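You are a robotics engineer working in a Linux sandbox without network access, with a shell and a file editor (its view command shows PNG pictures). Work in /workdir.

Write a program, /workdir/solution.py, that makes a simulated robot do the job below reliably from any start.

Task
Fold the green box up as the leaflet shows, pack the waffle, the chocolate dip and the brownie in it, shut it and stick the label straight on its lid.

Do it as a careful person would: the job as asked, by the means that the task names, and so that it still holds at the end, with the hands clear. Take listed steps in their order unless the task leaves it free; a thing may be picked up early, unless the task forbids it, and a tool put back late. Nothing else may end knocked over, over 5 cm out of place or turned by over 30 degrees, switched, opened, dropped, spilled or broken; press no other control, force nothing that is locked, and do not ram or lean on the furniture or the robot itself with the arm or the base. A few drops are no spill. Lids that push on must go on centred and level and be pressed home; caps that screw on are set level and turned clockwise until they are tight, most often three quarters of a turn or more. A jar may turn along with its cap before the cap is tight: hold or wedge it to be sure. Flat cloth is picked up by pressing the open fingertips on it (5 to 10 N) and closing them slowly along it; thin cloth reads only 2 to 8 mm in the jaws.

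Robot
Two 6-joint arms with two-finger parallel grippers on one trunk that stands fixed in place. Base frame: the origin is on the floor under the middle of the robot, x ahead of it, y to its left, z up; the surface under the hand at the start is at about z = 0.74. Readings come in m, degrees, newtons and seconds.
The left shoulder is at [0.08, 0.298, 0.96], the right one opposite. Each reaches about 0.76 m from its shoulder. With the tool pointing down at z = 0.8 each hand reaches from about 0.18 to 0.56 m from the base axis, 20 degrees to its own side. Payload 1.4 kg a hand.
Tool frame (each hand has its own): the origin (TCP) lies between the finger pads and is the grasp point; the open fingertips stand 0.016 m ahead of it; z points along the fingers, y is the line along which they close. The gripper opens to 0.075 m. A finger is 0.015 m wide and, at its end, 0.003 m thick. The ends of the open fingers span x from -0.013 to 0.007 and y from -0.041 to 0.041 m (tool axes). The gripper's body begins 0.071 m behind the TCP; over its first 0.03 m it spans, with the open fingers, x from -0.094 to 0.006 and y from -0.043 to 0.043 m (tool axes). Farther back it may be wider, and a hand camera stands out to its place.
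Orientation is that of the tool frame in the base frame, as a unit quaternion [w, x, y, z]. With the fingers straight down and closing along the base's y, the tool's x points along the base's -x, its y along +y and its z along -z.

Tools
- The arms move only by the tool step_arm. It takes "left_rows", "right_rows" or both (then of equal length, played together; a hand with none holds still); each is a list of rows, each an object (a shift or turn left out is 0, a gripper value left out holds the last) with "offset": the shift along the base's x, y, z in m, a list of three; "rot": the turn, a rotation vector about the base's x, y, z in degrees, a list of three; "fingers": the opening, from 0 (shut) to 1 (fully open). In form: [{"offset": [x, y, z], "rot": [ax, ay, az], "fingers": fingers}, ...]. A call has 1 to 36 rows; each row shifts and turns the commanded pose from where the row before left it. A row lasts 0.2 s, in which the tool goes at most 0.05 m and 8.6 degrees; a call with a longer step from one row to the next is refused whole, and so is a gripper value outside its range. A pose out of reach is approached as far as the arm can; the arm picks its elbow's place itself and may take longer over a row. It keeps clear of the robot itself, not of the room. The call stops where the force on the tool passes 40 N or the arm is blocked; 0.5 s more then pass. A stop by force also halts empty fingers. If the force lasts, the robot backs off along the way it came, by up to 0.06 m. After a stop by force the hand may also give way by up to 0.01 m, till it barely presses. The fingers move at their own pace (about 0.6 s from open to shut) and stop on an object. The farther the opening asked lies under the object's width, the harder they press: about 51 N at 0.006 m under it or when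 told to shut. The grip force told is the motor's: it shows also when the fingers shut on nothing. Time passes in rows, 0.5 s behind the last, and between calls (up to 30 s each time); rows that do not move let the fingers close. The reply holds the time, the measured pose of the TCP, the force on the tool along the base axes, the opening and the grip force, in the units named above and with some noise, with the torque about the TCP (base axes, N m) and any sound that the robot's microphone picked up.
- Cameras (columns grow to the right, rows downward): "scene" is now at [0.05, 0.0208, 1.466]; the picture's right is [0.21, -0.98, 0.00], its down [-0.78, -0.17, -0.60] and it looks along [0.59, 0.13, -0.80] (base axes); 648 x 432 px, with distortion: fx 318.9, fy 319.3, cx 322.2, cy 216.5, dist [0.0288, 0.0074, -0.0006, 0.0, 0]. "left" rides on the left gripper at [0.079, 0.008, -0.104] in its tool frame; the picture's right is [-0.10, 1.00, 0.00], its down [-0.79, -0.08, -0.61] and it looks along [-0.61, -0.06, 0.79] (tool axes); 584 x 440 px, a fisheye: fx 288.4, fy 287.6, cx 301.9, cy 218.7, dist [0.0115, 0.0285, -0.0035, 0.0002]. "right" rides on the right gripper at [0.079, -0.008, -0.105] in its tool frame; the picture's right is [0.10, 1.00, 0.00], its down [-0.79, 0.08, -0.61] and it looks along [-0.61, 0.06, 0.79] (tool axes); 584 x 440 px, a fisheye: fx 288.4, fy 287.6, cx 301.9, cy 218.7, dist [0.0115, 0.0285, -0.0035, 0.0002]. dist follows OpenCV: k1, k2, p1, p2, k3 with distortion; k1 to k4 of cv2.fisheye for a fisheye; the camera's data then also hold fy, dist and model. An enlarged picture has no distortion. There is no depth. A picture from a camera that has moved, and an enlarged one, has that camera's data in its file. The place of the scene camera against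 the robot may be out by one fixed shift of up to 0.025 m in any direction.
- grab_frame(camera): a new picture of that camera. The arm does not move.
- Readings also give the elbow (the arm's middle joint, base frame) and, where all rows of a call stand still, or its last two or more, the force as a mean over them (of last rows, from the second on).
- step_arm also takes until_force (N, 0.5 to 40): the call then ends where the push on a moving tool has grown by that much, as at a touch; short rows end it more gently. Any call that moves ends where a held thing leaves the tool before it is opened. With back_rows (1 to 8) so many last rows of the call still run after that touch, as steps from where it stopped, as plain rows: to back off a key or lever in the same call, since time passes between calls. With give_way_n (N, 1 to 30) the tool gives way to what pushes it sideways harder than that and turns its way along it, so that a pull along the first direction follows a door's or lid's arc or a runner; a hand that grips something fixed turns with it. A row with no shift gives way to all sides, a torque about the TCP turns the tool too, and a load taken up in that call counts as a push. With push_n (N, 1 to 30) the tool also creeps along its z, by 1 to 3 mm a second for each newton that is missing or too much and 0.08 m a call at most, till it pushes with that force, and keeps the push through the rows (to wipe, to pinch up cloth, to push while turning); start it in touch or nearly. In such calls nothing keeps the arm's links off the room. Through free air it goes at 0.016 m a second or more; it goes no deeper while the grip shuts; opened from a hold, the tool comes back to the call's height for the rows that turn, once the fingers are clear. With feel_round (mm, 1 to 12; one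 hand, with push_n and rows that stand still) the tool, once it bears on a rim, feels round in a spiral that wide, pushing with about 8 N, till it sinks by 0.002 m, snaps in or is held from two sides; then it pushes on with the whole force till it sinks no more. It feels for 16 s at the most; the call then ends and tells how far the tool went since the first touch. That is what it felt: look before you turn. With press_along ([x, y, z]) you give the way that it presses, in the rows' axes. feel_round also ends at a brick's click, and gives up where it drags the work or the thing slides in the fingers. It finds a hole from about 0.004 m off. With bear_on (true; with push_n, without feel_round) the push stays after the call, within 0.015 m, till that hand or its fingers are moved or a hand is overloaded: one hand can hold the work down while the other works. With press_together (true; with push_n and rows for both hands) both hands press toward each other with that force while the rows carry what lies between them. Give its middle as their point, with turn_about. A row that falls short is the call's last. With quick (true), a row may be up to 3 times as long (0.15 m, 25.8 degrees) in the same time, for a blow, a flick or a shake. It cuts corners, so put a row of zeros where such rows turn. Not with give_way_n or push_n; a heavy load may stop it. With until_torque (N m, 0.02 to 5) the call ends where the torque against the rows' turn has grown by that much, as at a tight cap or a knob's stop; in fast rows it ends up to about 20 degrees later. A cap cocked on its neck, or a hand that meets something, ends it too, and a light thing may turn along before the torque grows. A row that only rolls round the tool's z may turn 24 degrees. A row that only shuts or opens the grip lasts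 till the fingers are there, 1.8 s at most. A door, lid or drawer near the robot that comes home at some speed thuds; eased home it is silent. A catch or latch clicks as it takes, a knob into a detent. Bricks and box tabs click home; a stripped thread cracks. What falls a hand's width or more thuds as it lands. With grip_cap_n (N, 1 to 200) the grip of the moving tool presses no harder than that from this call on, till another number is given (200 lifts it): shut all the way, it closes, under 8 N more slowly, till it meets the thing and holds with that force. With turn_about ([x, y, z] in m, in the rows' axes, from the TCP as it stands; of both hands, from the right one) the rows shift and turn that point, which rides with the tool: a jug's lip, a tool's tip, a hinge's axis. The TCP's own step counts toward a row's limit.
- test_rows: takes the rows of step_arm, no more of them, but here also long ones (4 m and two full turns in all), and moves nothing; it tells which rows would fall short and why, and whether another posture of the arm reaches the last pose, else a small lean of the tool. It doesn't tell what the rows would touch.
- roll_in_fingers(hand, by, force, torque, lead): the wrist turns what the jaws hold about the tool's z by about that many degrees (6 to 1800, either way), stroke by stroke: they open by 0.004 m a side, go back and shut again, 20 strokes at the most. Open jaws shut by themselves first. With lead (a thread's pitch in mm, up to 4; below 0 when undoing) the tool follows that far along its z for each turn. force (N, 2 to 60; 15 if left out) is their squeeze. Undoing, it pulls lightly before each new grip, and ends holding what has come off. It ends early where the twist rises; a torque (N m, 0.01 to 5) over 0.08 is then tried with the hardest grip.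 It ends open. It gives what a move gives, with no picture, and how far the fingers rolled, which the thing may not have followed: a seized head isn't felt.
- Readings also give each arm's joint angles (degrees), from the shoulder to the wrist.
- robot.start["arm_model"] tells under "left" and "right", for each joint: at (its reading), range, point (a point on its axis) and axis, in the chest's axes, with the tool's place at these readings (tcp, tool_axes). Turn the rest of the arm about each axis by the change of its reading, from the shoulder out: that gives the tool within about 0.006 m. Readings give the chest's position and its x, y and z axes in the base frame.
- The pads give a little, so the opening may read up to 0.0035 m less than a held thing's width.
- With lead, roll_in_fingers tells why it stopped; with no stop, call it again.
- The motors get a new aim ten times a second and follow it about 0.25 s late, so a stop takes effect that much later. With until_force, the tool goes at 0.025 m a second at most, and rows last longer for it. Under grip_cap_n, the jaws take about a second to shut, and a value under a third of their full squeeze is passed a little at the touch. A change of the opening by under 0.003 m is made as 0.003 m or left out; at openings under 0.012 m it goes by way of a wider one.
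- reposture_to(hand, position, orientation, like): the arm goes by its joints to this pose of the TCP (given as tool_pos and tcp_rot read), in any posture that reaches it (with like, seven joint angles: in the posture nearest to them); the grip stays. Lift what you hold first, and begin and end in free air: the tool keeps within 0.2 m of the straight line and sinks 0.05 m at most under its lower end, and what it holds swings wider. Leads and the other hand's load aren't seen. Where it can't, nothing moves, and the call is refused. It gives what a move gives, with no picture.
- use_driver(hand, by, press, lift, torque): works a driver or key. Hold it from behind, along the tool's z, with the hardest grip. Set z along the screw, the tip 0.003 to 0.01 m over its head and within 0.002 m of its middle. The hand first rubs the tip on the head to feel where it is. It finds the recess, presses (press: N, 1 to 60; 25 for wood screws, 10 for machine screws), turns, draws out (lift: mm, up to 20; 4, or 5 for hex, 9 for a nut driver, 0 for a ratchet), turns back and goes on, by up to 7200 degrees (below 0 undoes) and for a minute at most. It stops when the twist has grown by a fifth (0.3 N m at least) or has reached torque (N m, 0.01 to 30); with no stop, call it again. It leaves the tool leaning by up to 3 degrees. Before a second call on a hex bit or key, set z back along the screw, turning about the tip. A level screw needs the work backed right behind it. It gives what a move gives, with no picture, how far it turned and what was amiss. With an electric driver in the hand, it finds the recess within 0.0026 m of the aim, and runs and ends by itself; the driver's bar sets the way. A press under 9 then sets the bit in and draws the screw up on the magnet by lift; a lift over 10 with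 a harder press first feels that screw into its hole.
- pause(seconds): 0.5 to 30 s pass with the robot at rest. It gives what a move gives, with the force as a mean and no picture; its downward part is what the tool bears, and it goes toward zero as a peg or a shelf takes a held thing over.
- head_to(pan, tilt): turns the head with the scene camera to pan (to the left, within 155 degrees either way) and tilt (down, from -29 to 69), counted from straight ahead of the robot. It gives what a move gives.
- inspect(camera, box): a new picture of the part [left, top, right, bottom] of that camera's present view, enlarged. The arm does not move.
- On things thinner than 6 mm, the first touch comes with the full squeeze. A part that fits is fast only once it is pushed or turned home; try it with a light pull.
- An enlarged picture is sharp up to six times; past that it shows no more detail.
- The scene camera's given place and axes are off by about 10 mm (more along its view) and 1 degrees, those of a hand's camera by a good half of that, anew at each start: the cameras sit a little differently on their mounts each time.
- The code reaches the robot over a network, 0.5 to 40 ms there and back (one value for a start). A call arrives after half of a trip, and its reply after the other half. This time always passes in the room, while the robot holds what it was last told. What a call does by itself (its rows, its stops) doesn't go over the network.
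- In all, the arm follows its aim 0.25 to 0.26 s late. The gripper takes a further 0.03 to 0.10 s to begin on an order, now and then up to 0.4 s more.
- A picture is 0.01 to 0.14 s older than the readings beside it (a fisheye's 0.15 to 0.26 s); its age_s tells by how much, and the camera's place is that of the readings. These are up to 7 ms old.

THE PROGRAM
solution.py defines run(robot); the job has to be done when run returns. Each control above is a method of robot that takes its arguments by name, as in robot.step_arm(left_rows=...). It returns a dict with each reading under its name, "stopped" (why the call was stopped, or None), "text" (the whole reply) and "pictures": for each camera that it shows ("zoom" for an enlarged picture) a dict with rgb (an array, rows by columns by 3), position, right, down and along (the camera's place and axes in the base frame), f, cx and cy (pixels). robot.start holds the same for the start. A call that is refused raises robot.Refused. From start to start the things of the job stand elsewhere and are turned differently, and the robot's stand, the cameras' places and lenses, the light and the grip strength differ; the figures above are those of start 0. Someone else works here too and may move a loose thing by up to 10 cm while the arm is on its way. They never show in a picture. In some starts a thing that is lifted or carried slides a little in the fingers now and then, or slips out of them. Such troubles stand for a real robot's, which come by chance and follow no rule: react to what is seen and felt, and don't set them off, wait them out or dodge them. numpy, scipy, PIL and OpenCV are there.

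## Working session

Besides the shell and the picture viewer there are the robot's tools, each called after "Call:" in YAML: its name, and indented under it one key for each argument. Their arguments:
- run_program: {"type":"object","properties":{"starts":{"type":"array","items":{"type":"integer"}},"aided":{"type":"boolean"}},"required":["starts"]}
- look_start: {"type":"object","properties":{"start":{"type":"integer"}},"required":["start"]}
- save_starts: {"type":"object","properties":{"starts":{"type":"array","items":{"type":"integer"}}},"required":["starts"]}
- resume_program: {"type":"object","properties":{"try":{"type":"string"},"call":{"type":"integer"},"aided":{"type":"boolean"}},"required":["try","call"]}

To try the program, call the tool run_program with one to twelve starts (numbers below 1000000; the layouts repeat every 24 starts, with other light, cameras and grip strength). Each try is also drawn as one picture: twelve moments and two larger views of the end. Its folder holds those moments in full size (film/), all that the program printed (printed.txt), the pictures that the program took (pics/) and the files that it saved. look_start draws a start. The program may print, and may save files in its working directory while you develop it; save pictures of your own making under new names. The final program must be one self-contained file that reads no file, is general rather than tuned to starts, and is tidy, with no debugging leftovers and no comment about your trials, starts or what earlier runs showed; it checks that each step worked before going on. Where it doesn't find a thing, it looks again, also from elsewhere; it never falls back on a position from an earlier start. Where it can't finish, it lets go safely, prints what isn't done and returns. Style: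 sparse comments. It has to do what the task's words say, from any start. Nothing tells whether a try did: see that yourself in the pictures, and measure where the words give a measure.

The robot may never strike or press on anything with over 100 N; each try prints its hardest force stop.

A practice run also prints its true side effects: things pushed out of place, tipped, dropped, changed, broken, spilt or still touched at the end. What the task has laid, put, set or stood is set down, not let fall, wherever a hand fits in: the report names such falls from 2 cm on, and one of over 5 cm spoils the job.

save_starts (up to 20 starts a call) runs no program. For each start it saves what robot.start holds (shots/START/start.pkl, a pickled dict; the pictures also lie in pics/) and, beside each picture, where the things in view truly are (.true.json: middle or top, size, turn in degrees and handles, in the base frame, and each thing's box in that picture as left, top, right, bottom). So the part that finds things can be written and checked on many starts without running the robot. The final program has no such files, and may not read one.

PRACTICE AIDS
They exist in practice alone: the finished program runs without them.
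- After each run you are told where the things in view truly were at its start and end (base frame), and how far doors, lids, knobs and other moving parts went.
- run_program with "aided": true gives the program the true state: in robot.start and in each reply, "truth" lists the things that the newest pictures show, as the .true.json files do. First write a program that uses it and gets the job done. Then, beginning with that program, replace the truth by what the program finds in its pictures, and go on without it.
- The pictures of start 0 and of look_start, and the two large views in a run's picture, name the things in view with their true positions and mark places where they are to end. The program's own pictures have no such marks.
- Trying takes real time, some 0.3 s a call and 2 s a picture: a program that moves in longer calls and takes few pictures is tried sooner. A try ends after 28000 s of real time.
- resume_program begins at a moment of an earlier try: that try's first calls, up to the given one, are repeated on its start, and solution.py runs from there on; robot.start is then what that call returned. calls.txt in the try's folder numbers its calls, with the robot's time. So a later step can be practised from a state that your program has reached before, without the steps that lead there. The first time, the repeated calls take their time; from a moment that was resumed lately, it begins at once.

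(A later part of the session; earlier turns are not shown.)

Call:
run_program:
  starts: [27,54,32,35,40,45,49,62,55,53]
  aided: true

```text
start 27: the program ran to its end; ended at 548 s after 328 calls; force stops 1, the hardest at 44 N; side effects: waffle box left front ear is still touched; picture: runs/081_start27/film.png
truly, at the start (base frame, m): green box middle [0.322, 0.001, 0.741], turned -81.0 degrees; waffle middle [0.607, 0.261, 0.749], turned -84.0 degrees; green box inside top [0.326, 0.002, 0.743], turned -81.0 degrees; chocolate dip middle [0.375, 0.326, 0.748], turned -84.0 degrees; brownie middle [0.274, 0.312, 0.748], turned 22.0 degrees; label middle [0.316, -0.376, 0.815], turned -101.0 degrees; green box front wall middle [0.228, -0.014, 0.741], turned to 0.0 degrees (shut 90.0, open 0.0); green box left inner wall middle [0.289, 0.21, 0.741], turned to 0.0 degrees (shut 90.0, open 0.0); green box left wall top middle [0.295, 0.174, 0.741], turned to 0.0 degrees (shut 90.0, open 0.0); green box left outer wall middle [0.301, 0.137, 0.741], turned to 0.0 degrees (shut 90.0, open 0.0); green box left back ear middle [0.395, 0.142, 0.741], turned to 0.0 degrees (shut 90.0, open 0.0); green box right front ear middle [0.249, -0.139, 0.741], turned to -0.0 degrees (shut 90.0, open 0.0); green box right outer wall middle [0.344, -0.134, 0.741], turned to 0.0 degrees (shut 90.0, open 0.0); green box left front ear middle [0.209, 0.112, 0.741], turned to -0.0 degrees (shut 90.0, open 0.0); green box back wall middle [0.417, 0.016, 0.741], turned to -0.0 degrees (shut 90.0, open 0.0); green box right wall top middle [0.35, -0.171, 0.741], turned to 0.0 degrees (shut 90.0, open 0.0)
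truly, at the end (base frame, m): green box middle [0.368, 0.048, 0.741], turned -84.0 degrees; waffle middle [0.558, 0.306, 0.749], turned -83.0 degrees; green box inside top [0.372, 0.049, 0.743], turned -84.0 degrees; chocolate dip middle [0.399, 0.369, 0.748], turned -83.0 degrees; brownie middle [0.274, 0.312, 0.748], turned 22.0 degrees; label middle [0.316, -0.376, 0.815], turned -101.0 degrees; green box left front ear middle [0.321, 0.149, 0.776], turned to 80.0 degrees (shut 90.0, open 0.0); green box left outer wall middle [0.356, 0.18, 0.759], turned to 31.5 degrees (shut 90.0, open 0.0); green box front wall middle [0.304, 0.042, 0.775], turned to 85.2 degrees (shut 90.0, open 0.0); green box left wall top middle [0.353, 0.211, 0.78], turned to 24.0 degrees (shut 90.0, open 0.0); green box left inner wall middle [0.351, 0.229, 0.812], turned to 5.6 degrees (shut 90.0, open 0.0); green box left back ear middle [0.432, 0.152, 0.782], turned to 95.7 degrees (shut 90.0, open 0.0); green box back wall middle [0.458, 0.057, 0.76], turned to 33.4 degrees (shut 90.0, open 0.0); green box right front ear middle [0.341, -0.054, 0.776], turned to 91.1 degrees (shut 90.0, open 0.0); green box right back ear middle [0.451, -0.041, 0.782], turned to 96.1 degrees (shut 90.0, open 0.0); green box left lid wing middle [0.526, 0.181, 0.812], turned to 0.0 degrees (shut 90.0, open 0.0)
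truly, parts that move: green box front wall turns from 90 (shut) to 0 (open) degrees: 0 at the start, 0 to 162.1 on the way, 85.2 at the end; green box left inner wall turns from 90 (shut) to 0 (open) degrees: 0 at the start, 0 to 16.9 on the way, 5.6 at the end; green box left wall top turns from 90 (shut) to 0 (open) degrees: 0 at the start, -0.3 to 50.2 on the way, 24 at the end; green box left outer wall turns from 90 (shut) to 0 (open) degrees: 0 at the start, -0.1 to 70.1 on the way, 31.5 at the end; green box left back ear turns from 90 (shut) to 0 (open) degrees: 0 at the start, 0 to 172 on the way, 95.7 at the end; green box right front ear turns from 90 (shut) to 0 (open) degrees: -0 at the start, -78.9 to 172 on the way, 91.1 at the end; green box right outer wall turns from 90 (shut) to 0 (open) degrees: 0 at the start, 0 to 71.9 on the way, 34.3 at the end; green box left front ear turns from 90 (shut) to 0 (open) degrees: -0 at the start, -78.9 to 172 on the way, 80 at the end

start 54: the program ran to its end; ended at 520 s after 288 calls; force stops 0; side effects: none; picture: runs/081_start54/film.png
truly, at the start (base frame, m): green box middle [0.464, 0.207, 0.741], turned 160.0 degrees; waffle middle [0.487, 0.477, 0.749], turned 83.0 degrees; green box inside top [0.463, 0.203, 0.743], turned 160.0 degrees; chocolate dip middle [0.34, 0.428, 0.748], turned -86.0 degrees; brownie middle [0.276, 0.526, 0.748], turned -27.0 degrees; label middle [0.31, -0.199, 0.815], turned -95.0 degrees; green box right lid wing middle [0.289, 0.069, 0.741], turned to 0.0 degrees (shut 90.0, open 0.0); green box lid middle [0.399, 0.029, 0.741], turned to -0.0 degrees (shut 90.0, open 0.0); green box tuck flap middle [0.368, -0.056, 0.741], turned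 to -0.0 degrees (shut 90.0, open 0.0); green box right back ear middle [0.312, 0.162, 0.741], turned to 0.0 degrees (shut 90.0, open 0.0); green box back wall middle [0.432, 0.117, 0.741], turned to -0.0 degrees (shut 90.0, open 0.0); label feeder middle [0.348, -0.202, 0.777], turned -95.0 degrees; green box right outer wall middle [0.335, 0.254, 0.741], turned to 0.0 degrees (shut 90.0, open 0.0); green box left lid wing middle [0.509, -0.012, 0.741], turned to 0.0 degrees (shut 90.0, open 0.0); green box right wall top middle [0.3, 0.267, 0.741], turned to 0.0 degrees (shut 90.0, open 0.0); green box right inner wall middle [0.266, 0.28, 0.741], turned to 0.0 degrees (shut 90.0, open 0.0)
truly, at the end (base frame, m): green box middle [0.424, 0.117, 0.741], turned -84.0 degrees; waffle middle [0.487, 0.477, 0.749], turned 83.0 degrees; green box inside top [0.428, 0.117, 0.743], turned -84.0 degrees; chocolate dip middle [0.34, 0.428, 0.748], turned -86.0 degrees; label middle [0.31, -0.199, 0.815], turned -95.0 degrees; green box left front ear middle [0.377, 0.212, 0.776], turned to 91.2 degrees (shut 90.0, open 0.0); green box front wall middle [0.36, 0.11, 0.775], turned to 85.9 degrees (shut 90.0, open 0.0); green box left outer wall middle [0.41, 0.248, 0.76], turned to 33.0 degrees (shut 90.0, open 0.0); green box left wall top middle [0.407, 0.278, 0.782], turned to 29.3 degrees (shut 90.0, open 0.0); green box left inner wall middle [0.405, 0.293, 0.815], turned to 4.6 degrees (shut 90.0, open 0.0); green box left back ear middle [0.486, 0.223, 0.783], turned to 92.5 degrees (shut 90.0, open 0.0); green box right front ear middle [0.398, 0.014, 0.776], turned to 91.2 degrees (shut 90.0, open 0.0); green box back wall middle [0.513, 0.126, 0.76], turned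 to 33.8 degrees (shut 90.0, open 0.0); green box right outer wall middle [0.438, -0.015, 0.76], turned to 32.2 degrees (shut 90.0, open 0.0); green box right back ear middle [0.507, 0.029, 0.782], turned to 97.2 degrees (shut 90.0, open 0.0); green box left lid wing middle [0.579, 0.252, 0.813], turned to 0.0 degrees (shut 90.0, open 0.0)
truly, parts that move: green box right lid wing turns from 90 (shut) to 0 (open) degrees: 0 at the start, 0 to 0.7 on the way, 0.7 at the end; green box lid turns from 90 (shut) to 0 (open) degrees: -0 at the start, -0.4 to -0 on the way, -0.4 at the end; green box tuck flap turns from 90 (shut) to 0 (open) degrees: -0 at the start, -0 to -0 on the way, 0 at the end; green box right back ear turns from 90 (shut) to 0 (open) degrees: 0 at the start, 0 to 172 on the way, 97.2 at the end; green box back wall turns from 90 (shut) to 0 (open) degrees: -0 at the start, -0 to 83.5 on the way, 33.8 at the end; green box right outer wall turns from 90 (shut) to 0 (open) degrees: 0 at the start, 0 to 69.7 on the way, 32.2 at the end; green box left lid wing turns from 90 (shut) to 0 (open) degrees: 0 at the start, 0 to 0 on the way, 0 at the end; green box right wall top turns from 90 (shut) to 0 (open) degrees: 0 at the start, -0.2 to 52.8 on the way, 27.1 at the end

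start 32: the program ran to its end; ended at 476 s after 283 calls; force stops 1, the hardest at 55 N; side effects: none; picture: runs/081_start32/film.png
truly, at the start (base frame, m): green box middle [0.393, -0.035, 0.741], turned -96.0 degrees; waffle middle [0.613, 0.253, 0.749], turned 59.0 degrees; green box inside top [0.397, -0.035, 0.743], turned -96.0 degrees; chocolate dip middle [0.513, 0.387, 0.748], turned 101.0 degrees; brownie middle [0.4, 0.296, 0.748], turned 111.0 degrees; label middle [0.363, -0.458, 0.815], turned -65.0 degrees; green box right front ear middle [0.286, -0.151, 0.741], turned to -0.0 degrees (shut 90.0, open 0.0); green box right outer wall middle [0.379, -0.171, 0.741], turned to 0.0 degrees (shut 90.0, open 0.0); green box front wall middle [0.299, -0.024, 0.741], turned to 0.0 degrees (shut 90.0, open 0.0); green box right wall top middle [0.375, -0.208, 0.741], turned to 0.0 degrees (shut 90.0, open 0.0); green box right inner wall middle [0.371, -0.245, 0.741], turned to 0.0 degrees (shut 90.0, open 0.0); green box left front ear middle [0.313, 0.102, 0.741], turned to -0.0 degrees (shut 90.0, open 0.0); green box right back ear middle [0.473, -0.172, 0.741], turned to 0.0 degrees (shut 90.0, open 0.0); green box left wall top middle [0.412, 0.139, 0.741], turned to 0.0 degrees (shut 90.0, open 0.0); green box left inner wall middle [0.416, 0.176, 0.741], turned to 0.0 degrees (shut 90.0, open 0.0); green box left outer wall middle [0.408, 0.102, 0.741], turned to 0.0 degrees (shut 90.0, open 0.0)
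truly, at the end (base frame, m): green box middle [0.391, 0.047, 0.742], turned -82.0 degrees; waffle middle [0.603, 0.313, 0.749], turned 59.0 degrees; green box inside top [0.395, 0.047, 0.743], turned -82.0 degrees; chocolate dip middle [0.513, 0.387, 0.748], turned 101.0 degrees; brownie middle [0.409, 0.369, 0.748], turned 111.0 degrees; label middle [0.363, -0.458, 0.815], turned -65.0 degrees; green box left front ear middle [0.338, 0.146, 0.777], turned to 76.6 degrees (shut 90.0, open 0.0); green box left outer wall middle [0.372, 0.179, 0.758], turned to 28.1 degrees (shut 90.0, open 0.0); green box front wall middle [0.327, 0.037, 0.775], turned to 84.5 degrees (shut 90.0, open 0.0); green box left wall top middle [0.367, 0.21, 0.776], turned to 24.8 degrees (shut 90.0, open 0.0); green box left inner wall middle [0.364, 0.229, 0.808], turned to 5.6 degrees (shut 90.0, open 0.0); green box left back ear middle [0.45, 0.154, 0.782], turned to 95.4 degrees (shut 90.0, open 0.0); green box back wall middle [0.481, 0.06, 0.76], turned to 32.8 degrees (shut 90.0, open 0.0); green box right front ear middle [0.369, -0.057, 0.777], turned to 90.6 degrees (shut 90.0, open 0.0); green box left lid wing middle [0.543, 0.187, 0.81], turned to 0.0 degrees (shut 90.0, open 0.0); green box right back ear middle [0.479, -0.039, 0.782], turned to 94.9 degrees (shut 90.0, open 0.0)
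truly, parts that move: green box right front ear turns from 90 (shut) to 0 (open) degrees: -0 at the start, -78.9 to 172 on the way, 90.6 at the end; green box right outer wall turns from 90 (shut) to 0 (open) degrees: 0 at the start, 0 to 70 on the way, 33.2 at the end; green box front wall turns from 90 (shut) to 0 (open) degrees: 0 at the start, 0 to 162.1 on the way, 84.5 at the end; green box right wall top turns from 90 (shut) to 0 (open) degrees: 0 at the start, 0 to 46.9 on the way, 23 at the end; green box right inner wall turns from 90 (shut) to 0 (open) degrees: 0 at the start, 0 to 16.9 on the way, 5.7 at the end; green box left front ear turns from 90 (shut) to 0 (open) degrees: -0 at the start, -78.9 to 172 on the way, 76.6 at the end; green box right back ear turns from 90 (shut) to 0 (open) degrees: 0 at the start, 0 to 172 on the way, 94.9 at the end; green box left wall top turns from 90 (shut) to 0 (open) degrees: 0 at the start, -0.2 to 51 on the way, 24.8 at the end

start 35: the program ran to its end; ended at 620 s after 368 calls; force stops 2, the hardest at 48 N; side effects: waffle box front is still touched; picture: runs/081_start35/film.png
truly, at the start (base frame, m): green box middle [0.448, -0.016, 0.741], turned -63.0 degrees; waffle middle [0.581, 0.381, 0.749], turned -44.0 degrees; green box inside top [0.452, -0.014, 0.743], turned -63.0 degrees; chocolate dip middle [0.414, 0.352, 0.748], turned -133.0 degrees; brownie middle [0.294, 0.272, 0.748], turned -159.0 degrees; label middle [0.438, -0.421, 0.815], turned -57.0 degrees; label feeder middle [0.47, -0.4, 0.777], turned -57.0 degrees; green box right front ear middle [0.421, -0.172, 0.741], turned to -0.0 degrees (shut 90.0, open 0.0); green box right inner wall middle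 [0.543, -0.205, 0.741], turned to 0.0 degrees (shut 90.0, open 0.0); green box right wall top middle [0.527, -0.172, 0.741], turned to 0.0 degrees (shut 90.0, open 0.0); green box right outer wall middle [0.51, -0.139, 0.741], turned to 0.0 degrees (shut 90.0, open 0.0); green box left inner wall middle [0.353, 0.173, 0.741], turned to 0.0 degrees (shut 90.0, open 0.0)
truly, at the end (base frame, m): green box middle [0.415, 0.043, 0.741], turned -84.0 degrees; waffle middle [0.581, 0.381, 0.749], turned -44.0 degrees; green box inside top [0.419, 0.043, 0.743], turned -84.0 degrees; chocolate dip middle [0.418, 0.367, 0.748], turned -134.0 degrees; brownie middle [0.294, 0.272, 0.748], turned -159.0 degrees; label middle [0.438, -0.421, 0.815], turned -57.0 degrees; green box left front ear middle [0.357, 0.137, 0.782], turned to 91.3 degrees (shut 90.0, open 0.0); green box left outer wall middle [0.401, 0.176, 0.757], turned to 26.7 degrees (shut 90.0, open 0.0); green box left wall top middle [0.398, 0.208, 0.775], turned to 26.7 degrees (shut 90.0, open 0.0); green box front wall middle [0.341, 0.035, 0.773], turned to 68.9 degrees (shut 90.0, open 0.0); green box left inner wall middle [0.396, 0.228, 0.806], turned to 3.6 degrees (shut 90.0, open 0.0); green box left back ear middle [0.48, 0.149, 0.782], turned to 92.0 degrees (shut 90.0, open 0.0); green box back wall middle [0.505, 0.052, 0.759], turned to 30.3 degrees (shut 90.0, open 0.0); green box right front ear middle [0.378, -0.061, 0.782], turned to 90.4 degrees (shut 90.0, open 0.0); green box left lid wing middle [0.575, 0.177, 0.805], turned to 0.0 degrees (shut 90.0, open 0.0); green box right outer wall middle [0.428, -0.089, 0.759], turned to 31.1 degrees (shut 90.0, open 0.0)
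truly, parts that move: green box right front ear turns from 90 (shut) to 0 (open) degrees: -0 at the start, -78.9 to 172 on the way, 90.4 at the end; green box right inner wall turns from 90 (shut) to 0 (open) degrees: 0 at the start, 0 to 17.1 on the way, 4.6 at the end; green box right wall top turns from 90 (shut) to 0 (open) degrees: 0 at the start, 0 to 49.5 on the way, 23.6 at the end; green box right outer wall turns from 90 (shut) to 0 (open) degrees: 0 at the start, 0 to 71.1 on the way, 31.1 at the end; green box left inner wall turns from 90 (shut) to 0 (open) degrees: 0 at the start, 0 to 15.3 on the way, 3.6 at the end; green box left wall top turns from 90 (shut) to 0 (open) degrees: 0 at the start, -0.2 to 55.1 on the way, 26.7 at the end; green box front wall turns from 90 (shut) to 0 (open) degrees: 0 at the start, -0.1 to 162 on the way, 68.9 at the end; green box left front ear turns from 90 (shut) to 0 (open) degrees: -0 at the start, -78.9 to 172 on the way, 91.3 at the end

start 40: the program ran to its end; ended at 1167 s after 723 calls; force stops 0; side effects: none; picture: runs/081_start40/film.png
truly, at the start (base frame, m): green box middle [0.481, 0.034, 0.741], turned -150.0 degrees; waffle middle [0.568, 0.347, 0.749], turned -28.0 degrees; green box inside top [0.483, 0.03, 0.743], turned -150.0 degrees; chocolate dip middle [0.375, 0.432, 0.748], turned 8.0 degrees; brownie middle [0.316, 0.316, 0.748], turned 173.0 degrees; label middle [0.313, -0.264, 0.815], turned -103.0 degrees; green box right inner wall middle [0.299, -0.073, 0.741], turned to 0.0 degrees (shut 90.0, open 0.0); green box right wall top middle [0.33, -0.055, 0.741], turned to 0.0 degrees (shut 90.0, open 0.0); green box right outer wall middle [0.363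, -0.036, 0.741], turned to 0.0 degrees (shut 90.0, open 0.0); green box right front ear middle [0.324, 0.05, 0.741], turned to -0.0 degrees (shut 90.0, open 0.0); green box right back ear middle [0.419, -0.112, 0.741], turned to 0.0 degrees (shut 90.0, open 0.0); green box front wall middle [0.433, 0.116, 0.741], turned to 0.0 degrees (shut 90.0, open 0.0); label feeder middle [0.35, -0.273, 0.777], turned -103.0 degrees; green box right lid wing middle [0.476, -0.19, 0.741], turned to 0.0 degrees (shut 90.0, open 0.0); green box left front ear middle [0.543, 0.18, 0.741], turned to -0.0 degrees (shut 90.0, open 0.0); green box back wall middle [0.53, -0.049, 0.741], turned to -0.0 degrees (shut 90.0, open 0.0)
truly, at the end (base frame, m): brownie middle [0.411, 0.052, 0.751], turned -92.0 degrees; label middle [0.428, -0.006, 0.809], turned -92.0 degrees; green box lid middle [0.429, 0.014, 0.807], turned to 91.1 degrees (shut 90.0, open 0.0); green box front wall middle [0.367, 0.017, 0.775], turned to 89.2 degrees (shut 90.0, open 0.0); green box tuck flap middle [0.37, 0.017, 0.774], turned to 88.6 degrees (shut 90.0, open 0.0); green box back wall middle [0.49, 0.011, 0.776], turned to 91.1 degrees (shut 90.0, open 0.0); green box right wall top middle [0.424, -0.086, 0.81], turned to 87.3 degrees (shut 90.0, open 0.0); green box right front ear middle [0.39, -0.084, 0.775], turned to 89.5 degrees (shut 90.0, open 0.0); green box right lid wing middle [0.425, -0.078, 0.782], turned to 89.1 degrees (shut 90.0, open 0.0); green box left wall top middle [0.434, 0.115, 0.81], turned to 86.7 degrees (shut 90.0, open 0.0); green box right inner wall middle [0.424, -0.082, 0.776], turned to 92.1 degrees (shut 90.0, open 0.0); green box left lid wing middle [0.434, 0.107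, 0.782], turned to 89.1 degrees (shut 90.0, open 0.0); green box right outer wall middle [0.424, -0.089, 0.776], turned to 89.6 degrees (shut 90.0, open 0.0); green box left inner wall middle [0.434, 0.111, 0.776], turned to 92.7 degrees (shut 90.0, open 0.0); green box left outer wall middle [0.434, 0.118, 0.776], turned to 89.6 degrees (shut 90.0, open 0.0); label feeder middle [0.35, -0.273, 0.777], turned -103.0 degrees
truly, parts that move: green box right inner wall turns from 90 (shut) to 0 (open) degrees: 0 at the start, 0 to 110.7 on the way, 92.1 at the end; green box right wall top turns from 90 (shut) to 0 (open) degrees: 0 at the start, -0.3 to 99.1 on the way, 87.3 at the end; green box right outer wall turns from 90 (shut) to 0 (open) degrees: 0 at the start, -0.1 to 90.6 on the way, 89.6 at the end; green box right front ear turns from 90 (shut) to 0 (open) degrees: -0 at the start, -78.9 to 172 on the way, 89.5 at the end; green box right back ear turns from 90 (shut) to 0 (open) degrees: 0 at the start, 0 to 172 on the way, 89.6 at the end; green box front wall turns from 90 (shut) to 0 (open) degrees: 0 at the start, -0.1 to 162 on the way, 89.2 at the end; green box right lid wing turns from 90 (shut) to 0 (open) degrees: 0 at the start, -1.9 to 160.7 on the way, 89.1 at the end; green box left front ear turns from 90 (shut) to 0 (open) degrees: -0 at the start, -78.9 to 172 on the way, 89.5 at the end

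start 45: the program ran to its end; ended at 1206 s after 733 calls; force stops 0; side effects: none; picture: runs/081_start45/film.png
truly, at the start (base frame, m): green box middle [0.441, -0.03, 0.741], turned -90.0 degrees; waffle middle [0.589, 0.225, 0.749], turned 52.0 degrees; green box inside top [0.445, -0.03, 0.743], turned -90.0 degrees; chocolate dip middle [0.644, 0.346, 0.748], turned 47.0 degrees; brownie middle [0.511, 0.361, 0.748], turned 21.0 degrees; label middle [0.632, -0.367, 0.815], turned -75.0 degrees; green box right front ear middle [0.347, -0.157, 0.741], turned to -0.0 degrees (shut 90.0, open 0.0); green box left front ear middle [0.347, 0.098, 0.741], turned to -0.0 degrees (shut 90.0, open 0.0); green box left inner wall middle [0.441, 0.182, 0.741], turned to 0.0 degrees (shut 90.0, open 0.0); green box front wall middle [0.346, -0.03, 0.741], turned to 0.0 degrees (shut 90.0, open 0.0); green box left wall top middle [0.441, 0.145, 0.741], turned to 0.0 degrees (shut 90.0, open 0.0); green box left outer wall middle [0.441, 0.108, 0.741], turned to 0.0 degrees (shut 90.0, open 0.0); green box right outer wall middle [0.441, -0.167, 0.741], turned to 0.0 degrees (shut 90.0, open 0.0); green box right wall top middle [0.441, -0.205, 0.741], turned to 0.0 degrees (shut 90.0, open 0.0); green box right inner wall middle [0.441, -0.241, 0.741], turned to 0.0 degrees (shut 90.0, open 0.0); green box left back ear middle [0.535, 0.098, 0.741], turned to 0.0 degrees (shut 90.0, open 0.0)
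truly, at the end (base frame, m): brownie middle [0.429, 0.061, 0.751], turned -91.0 degrees; label middle [0.444, 0.006, 0.809], turned -93.0 degrees; green box left wall top middle [0.449, 0.127, 0.81], turned to 89.8 degrees (shut 90.0, open 0.0); green box left outer wall middle [0.449, 0.13, 0.776], turned to 89.6 degrees (shut 90.0, open 0.0); green box left inner wall middle [0.449, 0.123, 0.776], turned to 89.5 degrees (shut 90.0, open 0.0); green box left lid wing middle [0.45, 0.119, 0.782], turned to 89.1 degrees (shut 90.0, open 0.0)
truly, parts that move: green box right front ear turns from 90 (shut) to 0 (open) degrees: -0 at the start, -78.9 to 172 on the way, 89.5 at the end; green box left front ear turns from 90 (shut) to 0 (open) degrees: -0 at the start, -78.9 to 172 on the way, 89.5 at the end; green box left inner wall turns from 90 (shut) to 0 (open) degrees: 0 at the start, 0 to 110.2 on the way, 89.5 at the end; green box front wall turns from 90 (shut) to 0 (open) degrees: 0 at the start, 0 to 161.9 on the way, 89.3 at the end; green box left wall top turns from 90 (shut) to 0 (open) degrees: 0 at the start, -0.1 to 99.3 on the way, 89.8 at the end; green box left outer wall turns from 90 (shut) to 0 (open) degrees: 0 at the start, 0 to 90.5 on the way, 89.6 at the end; green box right outer wall turns from 90 (shut) to 0 (open) degrees: 0 at the start, 0 to 90.5 on the way, 89.6 at the end; green box right wall top turns from 90 (shut) to 0 (open) degrees: 0 at the start, 0 to 99.3 on the way, 88.1 at the end

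start 49: the program ran to its end; ended at 584 s after 346 calls; force stops 1, the hardest at 55 N; side effects: waffle box left front ear is still touched; picture: runs/081_start49/film.png
truly, at the start (base frame, m): green box middle [0.412, 0.06, 0.741], turned -147.0 degrees; waffle middle [0.518, 0.432, 0.749], turned 133.0 degrees; green box inside top [0.414, 0.056, 0.743], turned -147.0 degrees; chocolate dip middle [0.34, 0.303, 0.748], turned 6.0 degrees; brownie middle [0.26, 0.512, 0.748], turned -56.0 degrees; label middle [0.467, -0.302, 0.815], turned -122.0 degrees; label feeder middle [0.499, -0.322, 0.777], turned -122.0 degrees; green box front wall middle [0.36, 0.14, 0.741], turned to 0.0 degrees (shut 90.0, open 0.0); green box right lid wing middle [0.415, -0.164, 0.741], turned to 0.0 degrees (shut 90.0, open 0.0); green box left front ear middle [0.468, 0.208, 0.741], turned to -0.0 degrees (shut 90.0, open 0.0); green box right front ear middle [0.254, 0.07, 0.741], turned to -0.0 degrees (shut 90.0, open 0.0); green box right back ear middle [0.355, -0.088, 0.741], turned to 0.0 degrees (shut 90.0, open 0.0); green box left outer wall middle [0.528, 0.134, 0.741], turned to 0.0 degrees (shut 90.0, open 0.0); green box right outer wall middle [0.296, -0.014, 0.741], turned to 0.0 degrees (shut 90.0, open 0.0); green box tuck flap middle [0.562, -0.176, 0.741], turned to -0.0 degrees (shut 90.0, open 0.0); green box left wall top middle [0.559, 0.154, 0.741], turned to 0.0 degrees (shut 90.0, open 0.0)
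truly, at the end (base frame, m): green box middle [0.386, 0.045, 0.741], turned -78.0 degrees; waffle middle [0.518, 0.432, 0.749], turned 133.0 degrees; green box inside top [0.39, 0.046, 0.743], turned -78.0 degrees; chocolate dip middle [0.36, 0.332, 0.748], turned 6.0 degrees; brownie middle [0.293, 0.433, 0.748], turned -58.0 degrees; label middle [0.467, -0.302, 0.815], turned -122.0 degrees; green box left front ear middle [0.327, 0.143, 0.777], turned to 74.0 degrees (shut 90.0, open 0.0); green box left outer wall middle [0.359, 0.176, 0.757], turned to 27.7 degrees (shut 90.0, open 0.0); green box left wall top middle [0.352, 0.207, 0.776], turned to 29.8 degrees (shut 90.0, open 0.0); green box left inner wall middle [0.349, 0.224, 0.809], turned to 4.9 degrees (shut 90.0, open 0.0); green box front wall middle [0.323, 0.032, 0.775], turned to 84.5 degrees (shut 90.0, open 0.0); green box left back ear middle [0.443, 0.157, 0.781], turned to 94.0 degrees (shut 90.0, open 0.0); green box back wall middle [0.476, 0.064, 0.757], turned to 27.0 degrees (shut 90.0, open 0.0); green box right front ear middle [0.37, -0.06, 0.777], turned to 91.3 degrees (shut 90.0, open 0.0); green box left lid wing middle [0.535, 0.196, 0.799], turned to 0.0 degrees (shut 90.0, open 0.0); green box right back ear middle [0.483, -0.035, 0.781], turned to 93.7 degrees (shut 90.0, open 0.0)
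truly, parts that move: green box front wall turns from 90 (shut) to 0 (open) degrees: 0 at the start, 0 to 162.1 on the way, 84.5 at the end; green box right lid wing turns from 90 (shut) to 0 (open) degrees: 0 at the start, 0 to 0.9 on the way, 0.9 at the end; green box left front ear turns from 90 (shut) to 0 (open) degrees: -0 at the start, -78.9 to 172 on the way, 74 at the end; green box right front ear turns from 90 (shut) to 0 (open) degrees: -0 at the start, -78.9 to 172 on the way, 91.3 at the end; green box right back ear turns from 90 (shut) to 0 (open) degrees: 0 at the start, 0 to 172 on the way, 93.7 at the end; green box left outer wall turns from 90 (shut) to 0 (open) degrees: 0 at the start, -0.1 to 68 on the way, 27.7 at the end; green box right outer wall turns from 90 (shut) to 0 (open) degrees: 0 at the start, 0 to 70.4 on the way, 33.6 at the end; green box tuck flap turns from 90 (shut) to 0 (open) degrees: -0 at the start, -0 to -0 on the way, -0 at the end

start 62: the program ran to its end; ended at 1127 s after 675 calls; force stops 0; side effects: none; picture: runs/081_start62/film.png
truly, at the start (base frame, m): green box middle [0.504, -0.05, 0.741], turned 31.0 degrees; waffle middle [0.531, 0.29, 0.749], turned 174.0 degrees; green box inside top [0.502, -0.047, 0.743], turned 31.0 degrees; chocolate dip middle [0.48, 0.394, 0.748], turned -39.0 degrees; brownie middle [0.372, 0.419, 0.748], turned 159.0 degrees; label middle [0.413, -0.37, 0.815], turned -90.0 degrees; label feeder middle [0.451, -0.37, 0.777], turned -90.0 degrees; green box left front ear middle [0.443, -0.197, 0.741], turned to -0.0 degrees (shut 90.0, open 0.0); green box left inner wall middle [0.323, -0.159, 0.741], turned to 0.0 degrees (shut 90.0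, open 0.0); green box left wall top middle [0.354, -0.14, 0.741], turned to 0.0 degrees (shut 90.0, open 0.0); green box left outer wall middle [0.386, -0.121, 0.741], turned to 0.0 degrees (shut 90.0, open 0.0); green box tuck flap middle [0.36, 0.19, 0.741], turned to -0.0 degrees (shut 90.0, open 0.0); green box front wall middle [0.553, -0.132, 0.741], turned to 0.0 degrees (shut 90.0, open 0.0)
truly, at the end (base frame, m): label middle [0.447, 0.008, 0.809], turned -89.0 degrees; label feeder middle [0.451, -0.37, 0.777], turned -90.0 degrees
truly, parts that move: green box left front ear turns from 90 (shut) to 0 (open) degrees: -0 at the start, -78.9 to 172 on the way, 89.6 at the end; green box left inner wall turns from 90 (shut) to 0 (open) degrees: 0 at the start, 0 to 108.3 on the way, 97.5 at the end; green box left wall top turns from 90 (shut) to 0 (open) degrees: 0 at the start, -0.2 to 99.1 on the way, 81.9 at the end; green box left outer wall turns from 90 (shut) to 0 (open) degrees: 0 at the start, -0.6 to 90.5 on the way, 89.6 at the end; green box tuck flap turns from 90 (shut) to 0 (open) degrees: -0 at the start, -0 to 122.2 on the way, 88.5 at the end; green box front wall turns from 90 (shut) to 0 (open) degrees: 0 at the start, -0.1 to 162.2 on the way, 89.3 at the end; green box left back ear turns from 90 (shut) to 0 (open) degrees: 0 at the start, 0 to 172 on the way, 89.6 at the end; green box back wall turns from 90 (shut) to 0 (open) degrees: -0 at the start, -0 to 91.1 on the way, 91.1 at the end

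start 55: the program ran to its end; ended at 919 s after 553 calls; force stops 0; side effects: none; picture: runs/081_start55/film.png
truly, at the start (base frame, m): green box middle [0.425, 0.117, 0.741], turned -94.0 degrees; waffle middle [0.759, 0.313, 0.749], turned 55.0 degrees; green box inside top [0.429, 0.117, 0.743], turned -94.0 degrees; chocolate dip middle [0.424, 0.485, 0.748], turned -162.0 degrees; brownie middle [0.576, 0.411, 0.748], turned 15.0 degrees; label middle [0.537, -0.223, 0.815], turned -90.0 degrees; green box right front ear middle [0.323, -0.004, 0.741], turned to -0.0 degrees (shut 90.0, open 0.0); green box left front ear middle [0.34, 0.251, 0.741], turned to -0.0 degrees (shut 90.0, open 0.0); green box right outer wall middle [0.416, -0.02, 0.741], turned to 0.0 degrees (shut 90.0, open 0.0); green box front wall middle [0.33, 0.124, 0.741], turned to 0.0 degrees (shut 90.0, open 0.0); green box right wall top middle [0.414, -0.057, 0.741], turned to 0.0 degrees (shut 90.0, open 0.0); green box left wall top middle [0.437, 0.292, 0.741], turned to 0.0 degrees (shut 90.0, open 0.0); green box left outer wall middle [0.434, 0.255, 0.741], turned to 0.0 degrees (shut 90.0, open 0.0); green box left inner wall middle [0.439, 0.329, 0.741], turned to 0.0 degrees (shut 90.0, open 0.0); green box right inner wall middle [0.412, -0.094, 0.741], turned to 0.0 degrees (shut 90.0, open 0.0); green box right back ear middle [0.511, -0.016, 0.741], turned to 0.0 degrees (shut 90.0, open 0.0)
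truly, at the end (base frame, m): green box middle [0.503, -0.059, 0.741], turned -79.0 degrees; waffle middle [0.53, -0.047, 0.752], turned 103.0 degrees; green box inside top [0.507, -0.058, 0.743], turned -79.0 degrees; chocolate dip middle [0.49, -0.098, 0.753], turned 179.0 degrees; brownie middle [0.355, 0.407, 0.748], turned 15.0 degrees; label middle [0.537, -0.223, 0.815], turned -90.0 degrees; green box right wall top middle [0.521, -0.157, 0.81], turned to 88.9 degrees (shut 90.0, open 0.0); green box lid middle [0.564, -0.047, 0.869], turned to -0.0 degrees (shut 90.0, open 0.0); green box front wall middle [0.442, -0.07, 0.775], turned to 89.5 degrees (shut 90.0, open 0.0); green box right inner wall middle [0.521, -0.153, 0.776], turned to 90.4 degrees (shut 90.0, open 0.0); green box right outer wall middle [0.522, -0.16, 0.776], turned to 89.6 degrees (shut 90.0, open 0.0); green box right lid wing middle [0.586, -0.162, 0.87], turned to -1.3 degrees (shut 90.0, open 0.0); green box back wall middle [0.563, -0.047, 0.776], turned to 89.8 degrees (shut 90.0, open 0.0); green box tuck flap middle [0.564, -0.047, 0.96], turned to 0.0 degrees (shut 90.0, open 0.0); green box left wall top middle [0.484, 0.04, 0.81], turned to 83.5 degrees (shut 90.0, open 0.0); green box left inner wall middle [0.485, 0.036, 0.777], turned to 95.9 degrees (shut 90.0, open 0.0)
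truly, parts that move: green box right front ear turns from 90 (shut) to 0 (open) degrees: -0 at the start, -78.9 to 172 on the way, 89.5 at the end; green box left front ear turns from 90 (shut) to 0 (open) degrees: -0 at the start, -78.9 to 172 on the way, 89.5 at the end; green box right outer wall turns from 90 (shut) to 0 (open) degrees: 0 at the start, 0 to 90.5 on the way, 89.6 at the end; green box front wall turns from 90 (shut) to 0 (open) degrees: 0 at the start, 0 to 162.1 on the way, 89.5 at the end; green box right wall top turns from 90 (shut) to 0 (open) degrees: 0 at the start, -0.1 to 99.2 on the way, 88.9 at the end; green box left wall top turns from 90 (shut) to 0 (open) degrees: 0 at the start, -0.1 to 99.5 on the way, 83.5 at the end; green box left outer wall turns from 90 (shut) to 0 (open) degrees: 0 at the start, -0.3 to 90.4 on the way, 89.6 at the end; green box left inner wall turns from 90 (shut) to 0 (open) degrees: 0 at the start, 0 to 111.4 on the way, 95.9 at the end

start 53: the program ran to its end; ended at 955 s after 584 calls; force stops 0; side effects: none; picture: runs/081_start53/film.png
truly, at the start (base frame, m): green box middle [0.42, 0.042, 0.741], turned -87.0 degrees; waffle middle [0.511, 0.356, 0.749], turned 88.0 degrees; green box inside top [0.424, 0.042, 0.743], turned -87.0 degrees; chocolate dip middle [0.608, 0.376, 0.748], turned 37.0 degrees; brownie middle [0.407, 0.443, 0.748], turned 129.0 degrees; label middle [0.521, -0.252, 0.815], turned -119.0 degrees; label feeder middle [0.554, -0.271, 0.777], turned -119.0 degrees; green box right inner wall middle [0.43, -0.169, 0.741], turned to 0.0 degrees (shut 90.0, open 0.0); green box right wall top middle [0.429, -0.133, 0.741], turned to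 0.0 degrees (shut 90.0, open 0.0); green box right front ear middle [0.332, -0.09, 0.741], turned to -0.0 degrees (shut 90.0, open 0.0); green box right outer wall middle [0.427, -0.095, 0.741], turned to 0.0 degrees (shut 90.0, open 0.0); green box left inner wall middle [0.409, 0.253, 0.741], turned to 0.0 degrees (shut 90.0, open 0.0); green box right back ear middle [0.52, -0.081, 0.741], turned to 0.0 degrees (shut 90.0, open 0.0)
truly, at the end (base frame, m): green box middle [0.433, 0.01, 0.741], turned -99.0 degrees; waffle middle [0.465, 0.01, 0.752], turned -99.0 degrees; green box inside top [0.437, 0.01, 0.743], turned -99.0 degrees; chocolate dip middle [0.401, -0.019, 0.751], turned 17.0 degrees; brownie middle [0.417, 0.054, 0.751], turned 80.0 degrees; label middle [0.521, -0.252, 0.815], turned -119.0 degrees; label feeder middle [0.554, -0.271, 0.777], turned -119.0 degrees; green box left lid wing middle [0.45, 0.102, 0.841], turned to 87.6 degrees (shut 90.0, open 0.0)
truly, parts that move: green box right inner wall turns from 90 (shut) to 0 (open) degrees: 0 at the start, 0 to 111.4 on the way, 95 at the end; green box right wall top turns from 90 (shut) to 0 (open) degrees: 0 at the start, -0.1 to 98.1 on the way, 84.4 at the end; green box right front ear turns from 90 (shut) to 0 (open) degrees: -0 at the start, -78.9 to 172 on the way, 89.5 at the end; green box right outer wall turns from 90 (shut) to 0 (open) degrees: 0 at the start, 0 to 90.7 on the way, 89.6 at the end; green box left inner wall turns from 90 (shut) to 0 (open) degrees: 0 at the start, 0 to 111.5 on the way, 92.2 at the end; green box right back ear turns from 90 (shut) to 0 (open) degrees: 0 at the start, 0 to 172 on the way, 89.6 at the end; green box left wall top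 turns from 90 (shut) to 0 (open) degrees: 0 at the start, -0.2 to 99.5 on the way, 87.2 at the end; green box left front ear turns from 90 (shut) to 0 (open) degrees: -0 at the start, -78.9 to 172 on the way, 89.5 at the end
```

```bash
cd /workdir && for s in 27 54 32 35 49; do echo "--- $s"; awk '/== lock_sides/{f=1} f' runs/081_start$s/log.txt | grep -E "STOPPED|TROUBLE|trying|look back|Error" | cut -c1-150 | head -12; done; for s in 55 53; do echo "--- $s"; grep -E "STOPPED|TROUBLE|trying|Error" runs/081_start$s/log.txt | cut -c1-190 | tail -6; done
```

```text
--- 27
[306] look back [415.  46.] -89 F=85 B=74 feL=92 beL=98 oL=32 tL=24 iL=6 feR=91? beR=96 oR=34? tR=24? iR=6? wR=1?
[308] look back [415.  46.] -89 F=86 B=83 feL=92 beL=98 oL=32 tL=24 iL=6 feR=91? beR=96 oR=34? tR=24? iR=6? wR=1?
[310] look back [414.  46.] -89 F=88 B=81 feL=91 beL=97 oL=32 tL=24 iL=6 feR=91? beR=96 oR=34? tR=24? iR=6? wR=1?
[311] STOPPED stopped in row 5 (left hand): the force on the tool passed its limit at 44 N (the readings are from after the stop); the commanded pose 
[311] trying stopped in row 5 (left hand): the force on the tool passed its limit at 44 N (the readings are from after the stop); the commanded pose i
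[326] TROUBLE the arms can't follow a path ['  File "solution.py", line 616, in send', '    ~~~~~~~~~^^^^^^^^^^^^^^^^^^^^^^^^^^^^^^^^^^^^^^^^^^^^^^^^^
--- 54
[266] look back [423. 117.] -87 F=85 B=76 feL=92 beL=97 oL=33 tL=29 iL=5 feR=91? beR=97 oR=33? tR=27? iR=5? wR=1?
[268] look back [423. 118.] -87 F=86 B=84 feL=92 beL=96 oL=33 tL=29 iL=5 feR=91? beR=97 oR=33? tR=27? iR=5? wR=1?
[270] look back [423. 118.] -87 F=88 B=82 feL=92 beL=96 oL=33 tL=29 iL=5 feR=91? beR=97 oR=33? tR=27? iR=5? wR=1?
[271] STOPPED stopped in row 5 (left hand): the arm was blocked; the commanded pose is now the measured one
[271] trying stopped in row 5 (left hand): the arm was blocked; the commanded pose is now the measured one
[286] TROUBLE the arms can't follow a path ['  File "solution.py", line 616, in send', '    ~~~~~~~~~^^^^^^^^^^^^^^^^^^^^^^^^^^^^^^^^^^^^^^^^^^^^^^^^^
--- 32
[259] look back [420.  46.] -89 F=88 B=74 feL=92 beL=98 oL=32 tL=25 iL=6 feR=91? beR=95 oR=33? tR=23? iR=6? wR=1?
[261] look back [420.  46.] -89 F=89 B=84 feL=91 beL=98 oL=32 tL=25 iL=6 feR=91? beR=95 oR=33? tR=23? iR=6? wR=1?
[263] look back [419.  46.] -90 F=90 B=83 feL=91 beL=98 oL=32 tL=25 iL=6 feR=91? beR=95 oR=33? tR=23? iR=6? wR=1?
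[265] look back [419.  46.] -90 F=92 B=80 feL=91 beL=98 oL=32 tL=25 iL=6 feR=91? beR=95 oR=33? tR=23? iR=6? wR=1?
[266] STOPPED stopped in row 4 (left hand): the force on the tool passed its limit at 55 N (the readings are from after the stop); the commanded pose 
[266] trying stopped in row 4 (left hand): the force on the tool passed its limit at 55 N (the readings are from after the stop); the commanded pose i
[281] TROUBLE the arms can't follow a path ['  File "solution.py", line 616, in send', '    ~~~~~~~~~^^^^^^^^^^^^^^^^^^^^^^^^^^^^^^^^^^^^^^^^^^^^^^^^^
--- 35
[304] trying the jaws have missed the back ear
[311] look back [429.  46.] -91 F=86 feL=93 beL=93 oL=29 tL=27 iL=4 feR=90? beR=97 oR=34? tR=24? iR=5? wR=1?
[316] look back bearL [430.  46.] -91 F=86? feL=93 beL=93? oL=29 tL=27 iL=4 feR=90? beR=97? oR=36? tR=24? iR=5 wR=1?
[348] look back [431.  48.] -86 F=80 B=65 feL=93 beL=93 oL=28 tL=27 iL=4 feR=90? beR=97 oR=33? tR=24? iR=5? wR=1?
[350] look back [429.  46.] -86 F=80 B=82 feL=93 beL=91 oL=28 tL=27 iL=4 feR=90? beR=97 oR=33? tR=24? iR=5? wR=1?
[351] STOPPED stopped in row 4 (left hand): the force on the tool passed its limit at 48 N (the readings are from after the stop); the commanded pose 
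[351] trying stopped in row 4 (left hand): the force on the tool passed its limit at 48 N (the readings are from after the stop); the commanded pose i
[366] TROUBLE the arms can't follow a path ['  File "solution.py", line 616, in send', '    ~~~~~~~~~^^^^^^^^^^^^^^^^^^^^^^^^^^^^^^^^^^^^^^^^^^^^^^^^^
--- 49
[326] look back [421.  48.] -87 F=85 B=65 feL=92 beL=96 oL=31 tL=30 iL=5 feR=91? beR=94 oR=34? tR=24? iR=6? wR=1?
[328] look back [419.  47.] -87 F=88 B=76 feL=91 beL=97 oL=31 tL=30 iL=5 feR=91? beR=94 oR=34? tR=24? iR=6? wR=1?
[329] STOPPED stopped in row 3 (left hand): the force on the tool passed its limit at 55 N (the readings are from after the stop); the commanded pose 
[329] trying stopped in row 3 (left hand): the force on the tool passed its limit at 55 N (the readings are from after the stop); the commanded pose i
[344] TROUBLE the arms can't follow a path ['  File "solution.py", line 616, in send', '    ~~~~~~~~~^^^^^^^^^^^^^^^^^^^^^^^^^^^^^^^^^^^^^^^^^^^^^^^^^
--- 55
[379] STOPPED stopped in row 2 (left hand): the held thing left the tool; the commanded pose is now the measured one
[551] TROUBLE a place is out of the left arm's reach ['    ~~~~~~~~~^^^^^^^^^^^^^^^^^^^^^^^^^^^^^^^^^^^^^^^^^^^^^^^^^^^^^^^^^^^^^^^^^^^^^^^^^^^^^^^^^^^^^^^^^^^^^^^^^^^^^^^^^^^^^', '    steps
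--- 53
[577] trying the lid is caught
[582] TROUBLE the lid is not shut ['Traceback (most recent call last):', "    note('==',name); getattr(j,name)(); ckpt(j,name)", '  File "solution.py", line 2015, in shut_lid']
```

```bash
cd /workdir && for r in 081_start27 081_start49 081_start45 080_start28; do echo "--- $r"; awk '/== lock_sides/{f=1} f' runs/$r/log.txt | grep -E "\] wall|look back" | head -11 | sed -E 's/box \[[^]]*\]//; s/(oL|tL|iL|oR|tR|iR|wR|wL|feR|beR)=[-0-9?]* ?//g' | cut -c1-170; done; for r in 080_start{25,30,37,38,47} 081_start{40,62,55,53}; do echo -n "$r: "; grep -E "look back" runs/$r/log.txt | sed -E 's/.* B=([0-9]*).*/\1/' | tr '\n' ' '; echo; done
```

```text
--- 081_start27
[294] wall 8 0.65  -91 tilt 0 | F=85 B=8 feL=92 beL=94 l tip [-97.7  99.   38.6] err [-0.1 -1.7 -3.4] F [ 2.  8. -3.] w2
[295] wall 32 0.65  -91 tilt 0 | F=85 B=31 feL=92 beL=94 l tip [-97.5  79.7  50.8] err [ 0.1 -0.4 -3.3] F [ 1.  9. -3.] w2
[296] wall 46 0.65  -89 tilt 0 | F=85 B=49 feL=92 beL=94 l tip [-96.4  54.   51.6] err [  1.  -11.3  -3.9] F [ 1.  9. 12.] w2
[297] wall 60 0.56  -89 tilt 0 | F=85 B=55 feL=92 beL=100 l tip [-91.9  47.7  50.4] err [ 1.7 -3.3 -2.5] F [-0.  5. 14.] w2
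[298] wall 75 0.53  -89 tilt 0 | F=85 B=66 feL=92 beL=106 l tip [-87.9  38.1  46.5] err [1.5 0.6 0.1] F [-1.  2. 15.] w2
[299] wall 88 0.54  -89 tilt 0 | F=85 B=71 feL=92 beL=106 l tip [-90.3  32.1  43.3] err [-2.5  5.2  5. ] F [ 3.  5. 11.] w3
[300] wall 96 0.59  -89 tilt 0 | F=85 B=73 feL=92 beL=105 l tip [-90.7  30.4  42. ] err [-3.2  9.1  9.8] F [ 3.  2. 13.] w4
[306] look back [415.  46.] -89 F=85 B=74 feL=92 beL=98 
[308] look back [415.  46.] -89 F=86 B=83 feL=92 beL=98 
[310] look back [414.  46.] -89 F=88 B=81 feL=91 beL=97 
--- 081_start49
[314] wall 8 0.65  -91 tilt 0 | F=85 B=8 feL=92 beL=94 l tip [-98.8  99.   35.7] err [-0.5 -2.1 -6.5] F [ 1.  8. -3.] w2
[315] wall 28 0.65  -91 tilt 0 | F=85 B=27 feL=92 beL=94 l tip [-98.7  82.6  47. ] err [-0.4 -1.6 -6.2] F [ 1.  8. -4.] w2
[316] wall 46 0.65  -87 tilt 0 | F=85 B=38 feL=92 beL=93 l tip [-101.9   59.6   49.6] err [-3.9 -5.7 -5.9] F [ 1. 12.  8.] w2
[317] wall 60 0.61  -87 tilt 0 | F=85 B=43 feL=92 beL=99 l tip [-97.   53.8  49.1] err [-3.   2.8 -3.8] F [-3.  7. 11.] w2
[318] wall 75 0.62  -87 tilt 0 | F=85 B=53 feL=92 beL=104 l tip [-93.4  43.3  46.8] err [-3.9  5.9  0.4] F [-2.  6. 14.] w3
[319] wall 88 0.67  -87 tilt 0 | F=85 B=62 feL=92 beL=104 l tip [-94.8  32.9  43. ] err [-7.   5.9  4.7] F [ 2.  5. 14.] w3
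[320] wall 96 0.73  -87 tilt 0 | F=85 B=63 feL=92 beL=103 l tip [-95.8  31.1  42.6] err [-8.3  9.8 10.4] F [ 2.  5. 16.] w4
[326] look back [421.  48.] -87 F=85 B=65 feL=92 beL=96 
[328] look back [419.  47.] -87 F=88 B=76 feL=91 beL=97 
--- 081_start45
[261] wall 8 0.65  -89 tilt 0 | F=86 B=7 feL=92 beL=94 l tip [-95.7 100.2  45.5] err [ 2.1 -1.2  3.1] F [ 1.  7. -0.] w3
[262] wall 26 0.65  -89 tilt 0 | F=86 B=24 feL=92 beL=94 l tip [-96.   82.2  55.9] err [ 1.9 -4.1  3.4] F [0. 4. 1.] w3
[263] wall 34 0.65  -89 tilt 0 | F=86 B=29 feL=92 beL=95 l tip [-90.8  76.8  55.8] err [ 7.1 -1.3  1.2] F [ 0. 10. 12.] w3
[264] wall 46 0.64  -89 tilt 0 | F=86 B=46 feL=92 beL=95 l tip [-91.3  54.7  55.3] err [  6.3 -10.6  -0.2] F [ 0.  7. 12.] w3
[265] wall 60 0.55  -89 tilt 0 | F=86 B=63 feL=92 beL=102 l tip [-86.1  36.9  49.1] err [  7.7 -14.1  -3.8] F [-1.  1. 16.] w3
[266] wall 75 0.44  -89 tilt 0 | F=86 B=75 feL=92 beL=107 l tip [-83.9  25.3  41. ] err [  5.6 -12.1  -5.5] F [-1. -1. 15.] w3
[267] wall 88 0.33  -89 tilt 0 | F=86 B=81 feL=92 beL=109 l tip [-85.   19.7  36.6] err [ 2.7 -7.3 -1.7] F [ 3. -1. 10.] w3
[268] wall 96 0.30  -89 tilt 0 | F=86 B=83 feL=92 beL=109 l tip [-86.   18.3  35.4] err [ 1.5 -3.   3.2] F [ 4. -2. 10.] w3
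[274] look back [441.  45.] -89 F=86 B=84 feL=92 beL=99 
[276] look back [442.  46.] -88 F=87 B=84 feL=92 beL=99 
[278] look back [442.  46.] -88 F=88 B=83 feL=91 beL=99 
--- 080_start28
[276] wall 8 0.65  -86 tilt 0 | F=90 B=7 feL=91 beL=93 l tip [-98.8  99.   39.2] err [-0.4 -1.6 -2.8] F [ 1.  8. -2.] w2
[277] wall 32 0.65  -86 tilt 0 | F=90 B=31 feL=91 beL=93 l tip [-98.5  78.5  52.4] err [-0.2 -1.6 -1.9] F [ 2.  7. -3.] w2
[278] wall 46 0.65  -86 tilt 0 | F=90 B=45 feL=91 beL=94 l tip [-97.1  59.7  55.2] err [ 0.9 -5.5 -0.3] F [-1.  9. 13.] w3
[279] wall 60 0.61  -86 tilt 0 | F=90 B=57 feL=91 beL=100 l tip [-92.1  46.4  51.6] err [ 1.9 -4.6 -1.3] F [-1.  4. 15.] w3
[280] wall 75 0.57  -86 tilt 0 | F=90 B=73 feL=91 beL=106 l tip [-87.3  31.5  43.1] err [ 2.2 -5.9 -3.3] F [-1.  1. 16.] w3
[281] wall 88 0.51  -86 tilt 0 | F=90 B=87 feL=91 beL=108 l tip [-87.7  18.6  32.3] err [ 0.  -8.4 -6. ] F [ 3.  0. 11.] w3
[282] wall 96 0.43  -86 tilt 0 | F=90 B=89 feL=91 beL=109 l tip [-87.2  17.3  30.4] err [ 0.3 -4.  -1.8] F [ 3.  0. 13.] w3
[288] look back [429.  44.] -84 F=90 B=89 lid=-2 feL=87 beL=96 
080_start25: 92 
080_start30: [333] look back [423. 107.] -88 F=86 feL=94 beL=93 oL=32 tL=24 iL=7 feR=86? beR=97 oR=33? tR=26? iR=4? wR=1? [338] look back bearL [423. 107.] -88 F=86 feL=94 beL=93 oL=32 tL=24 iL=7 feR=86? beR=97? oR=33? tR=26? iR=4? wR=1? 90 
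080_start37: 76 31 88 
080_start38: 92 
080_start47: 90 
081_start40: 92 88 
081_start62: 83 88 
081_start55: 90 
081_start53: 92 88 
```

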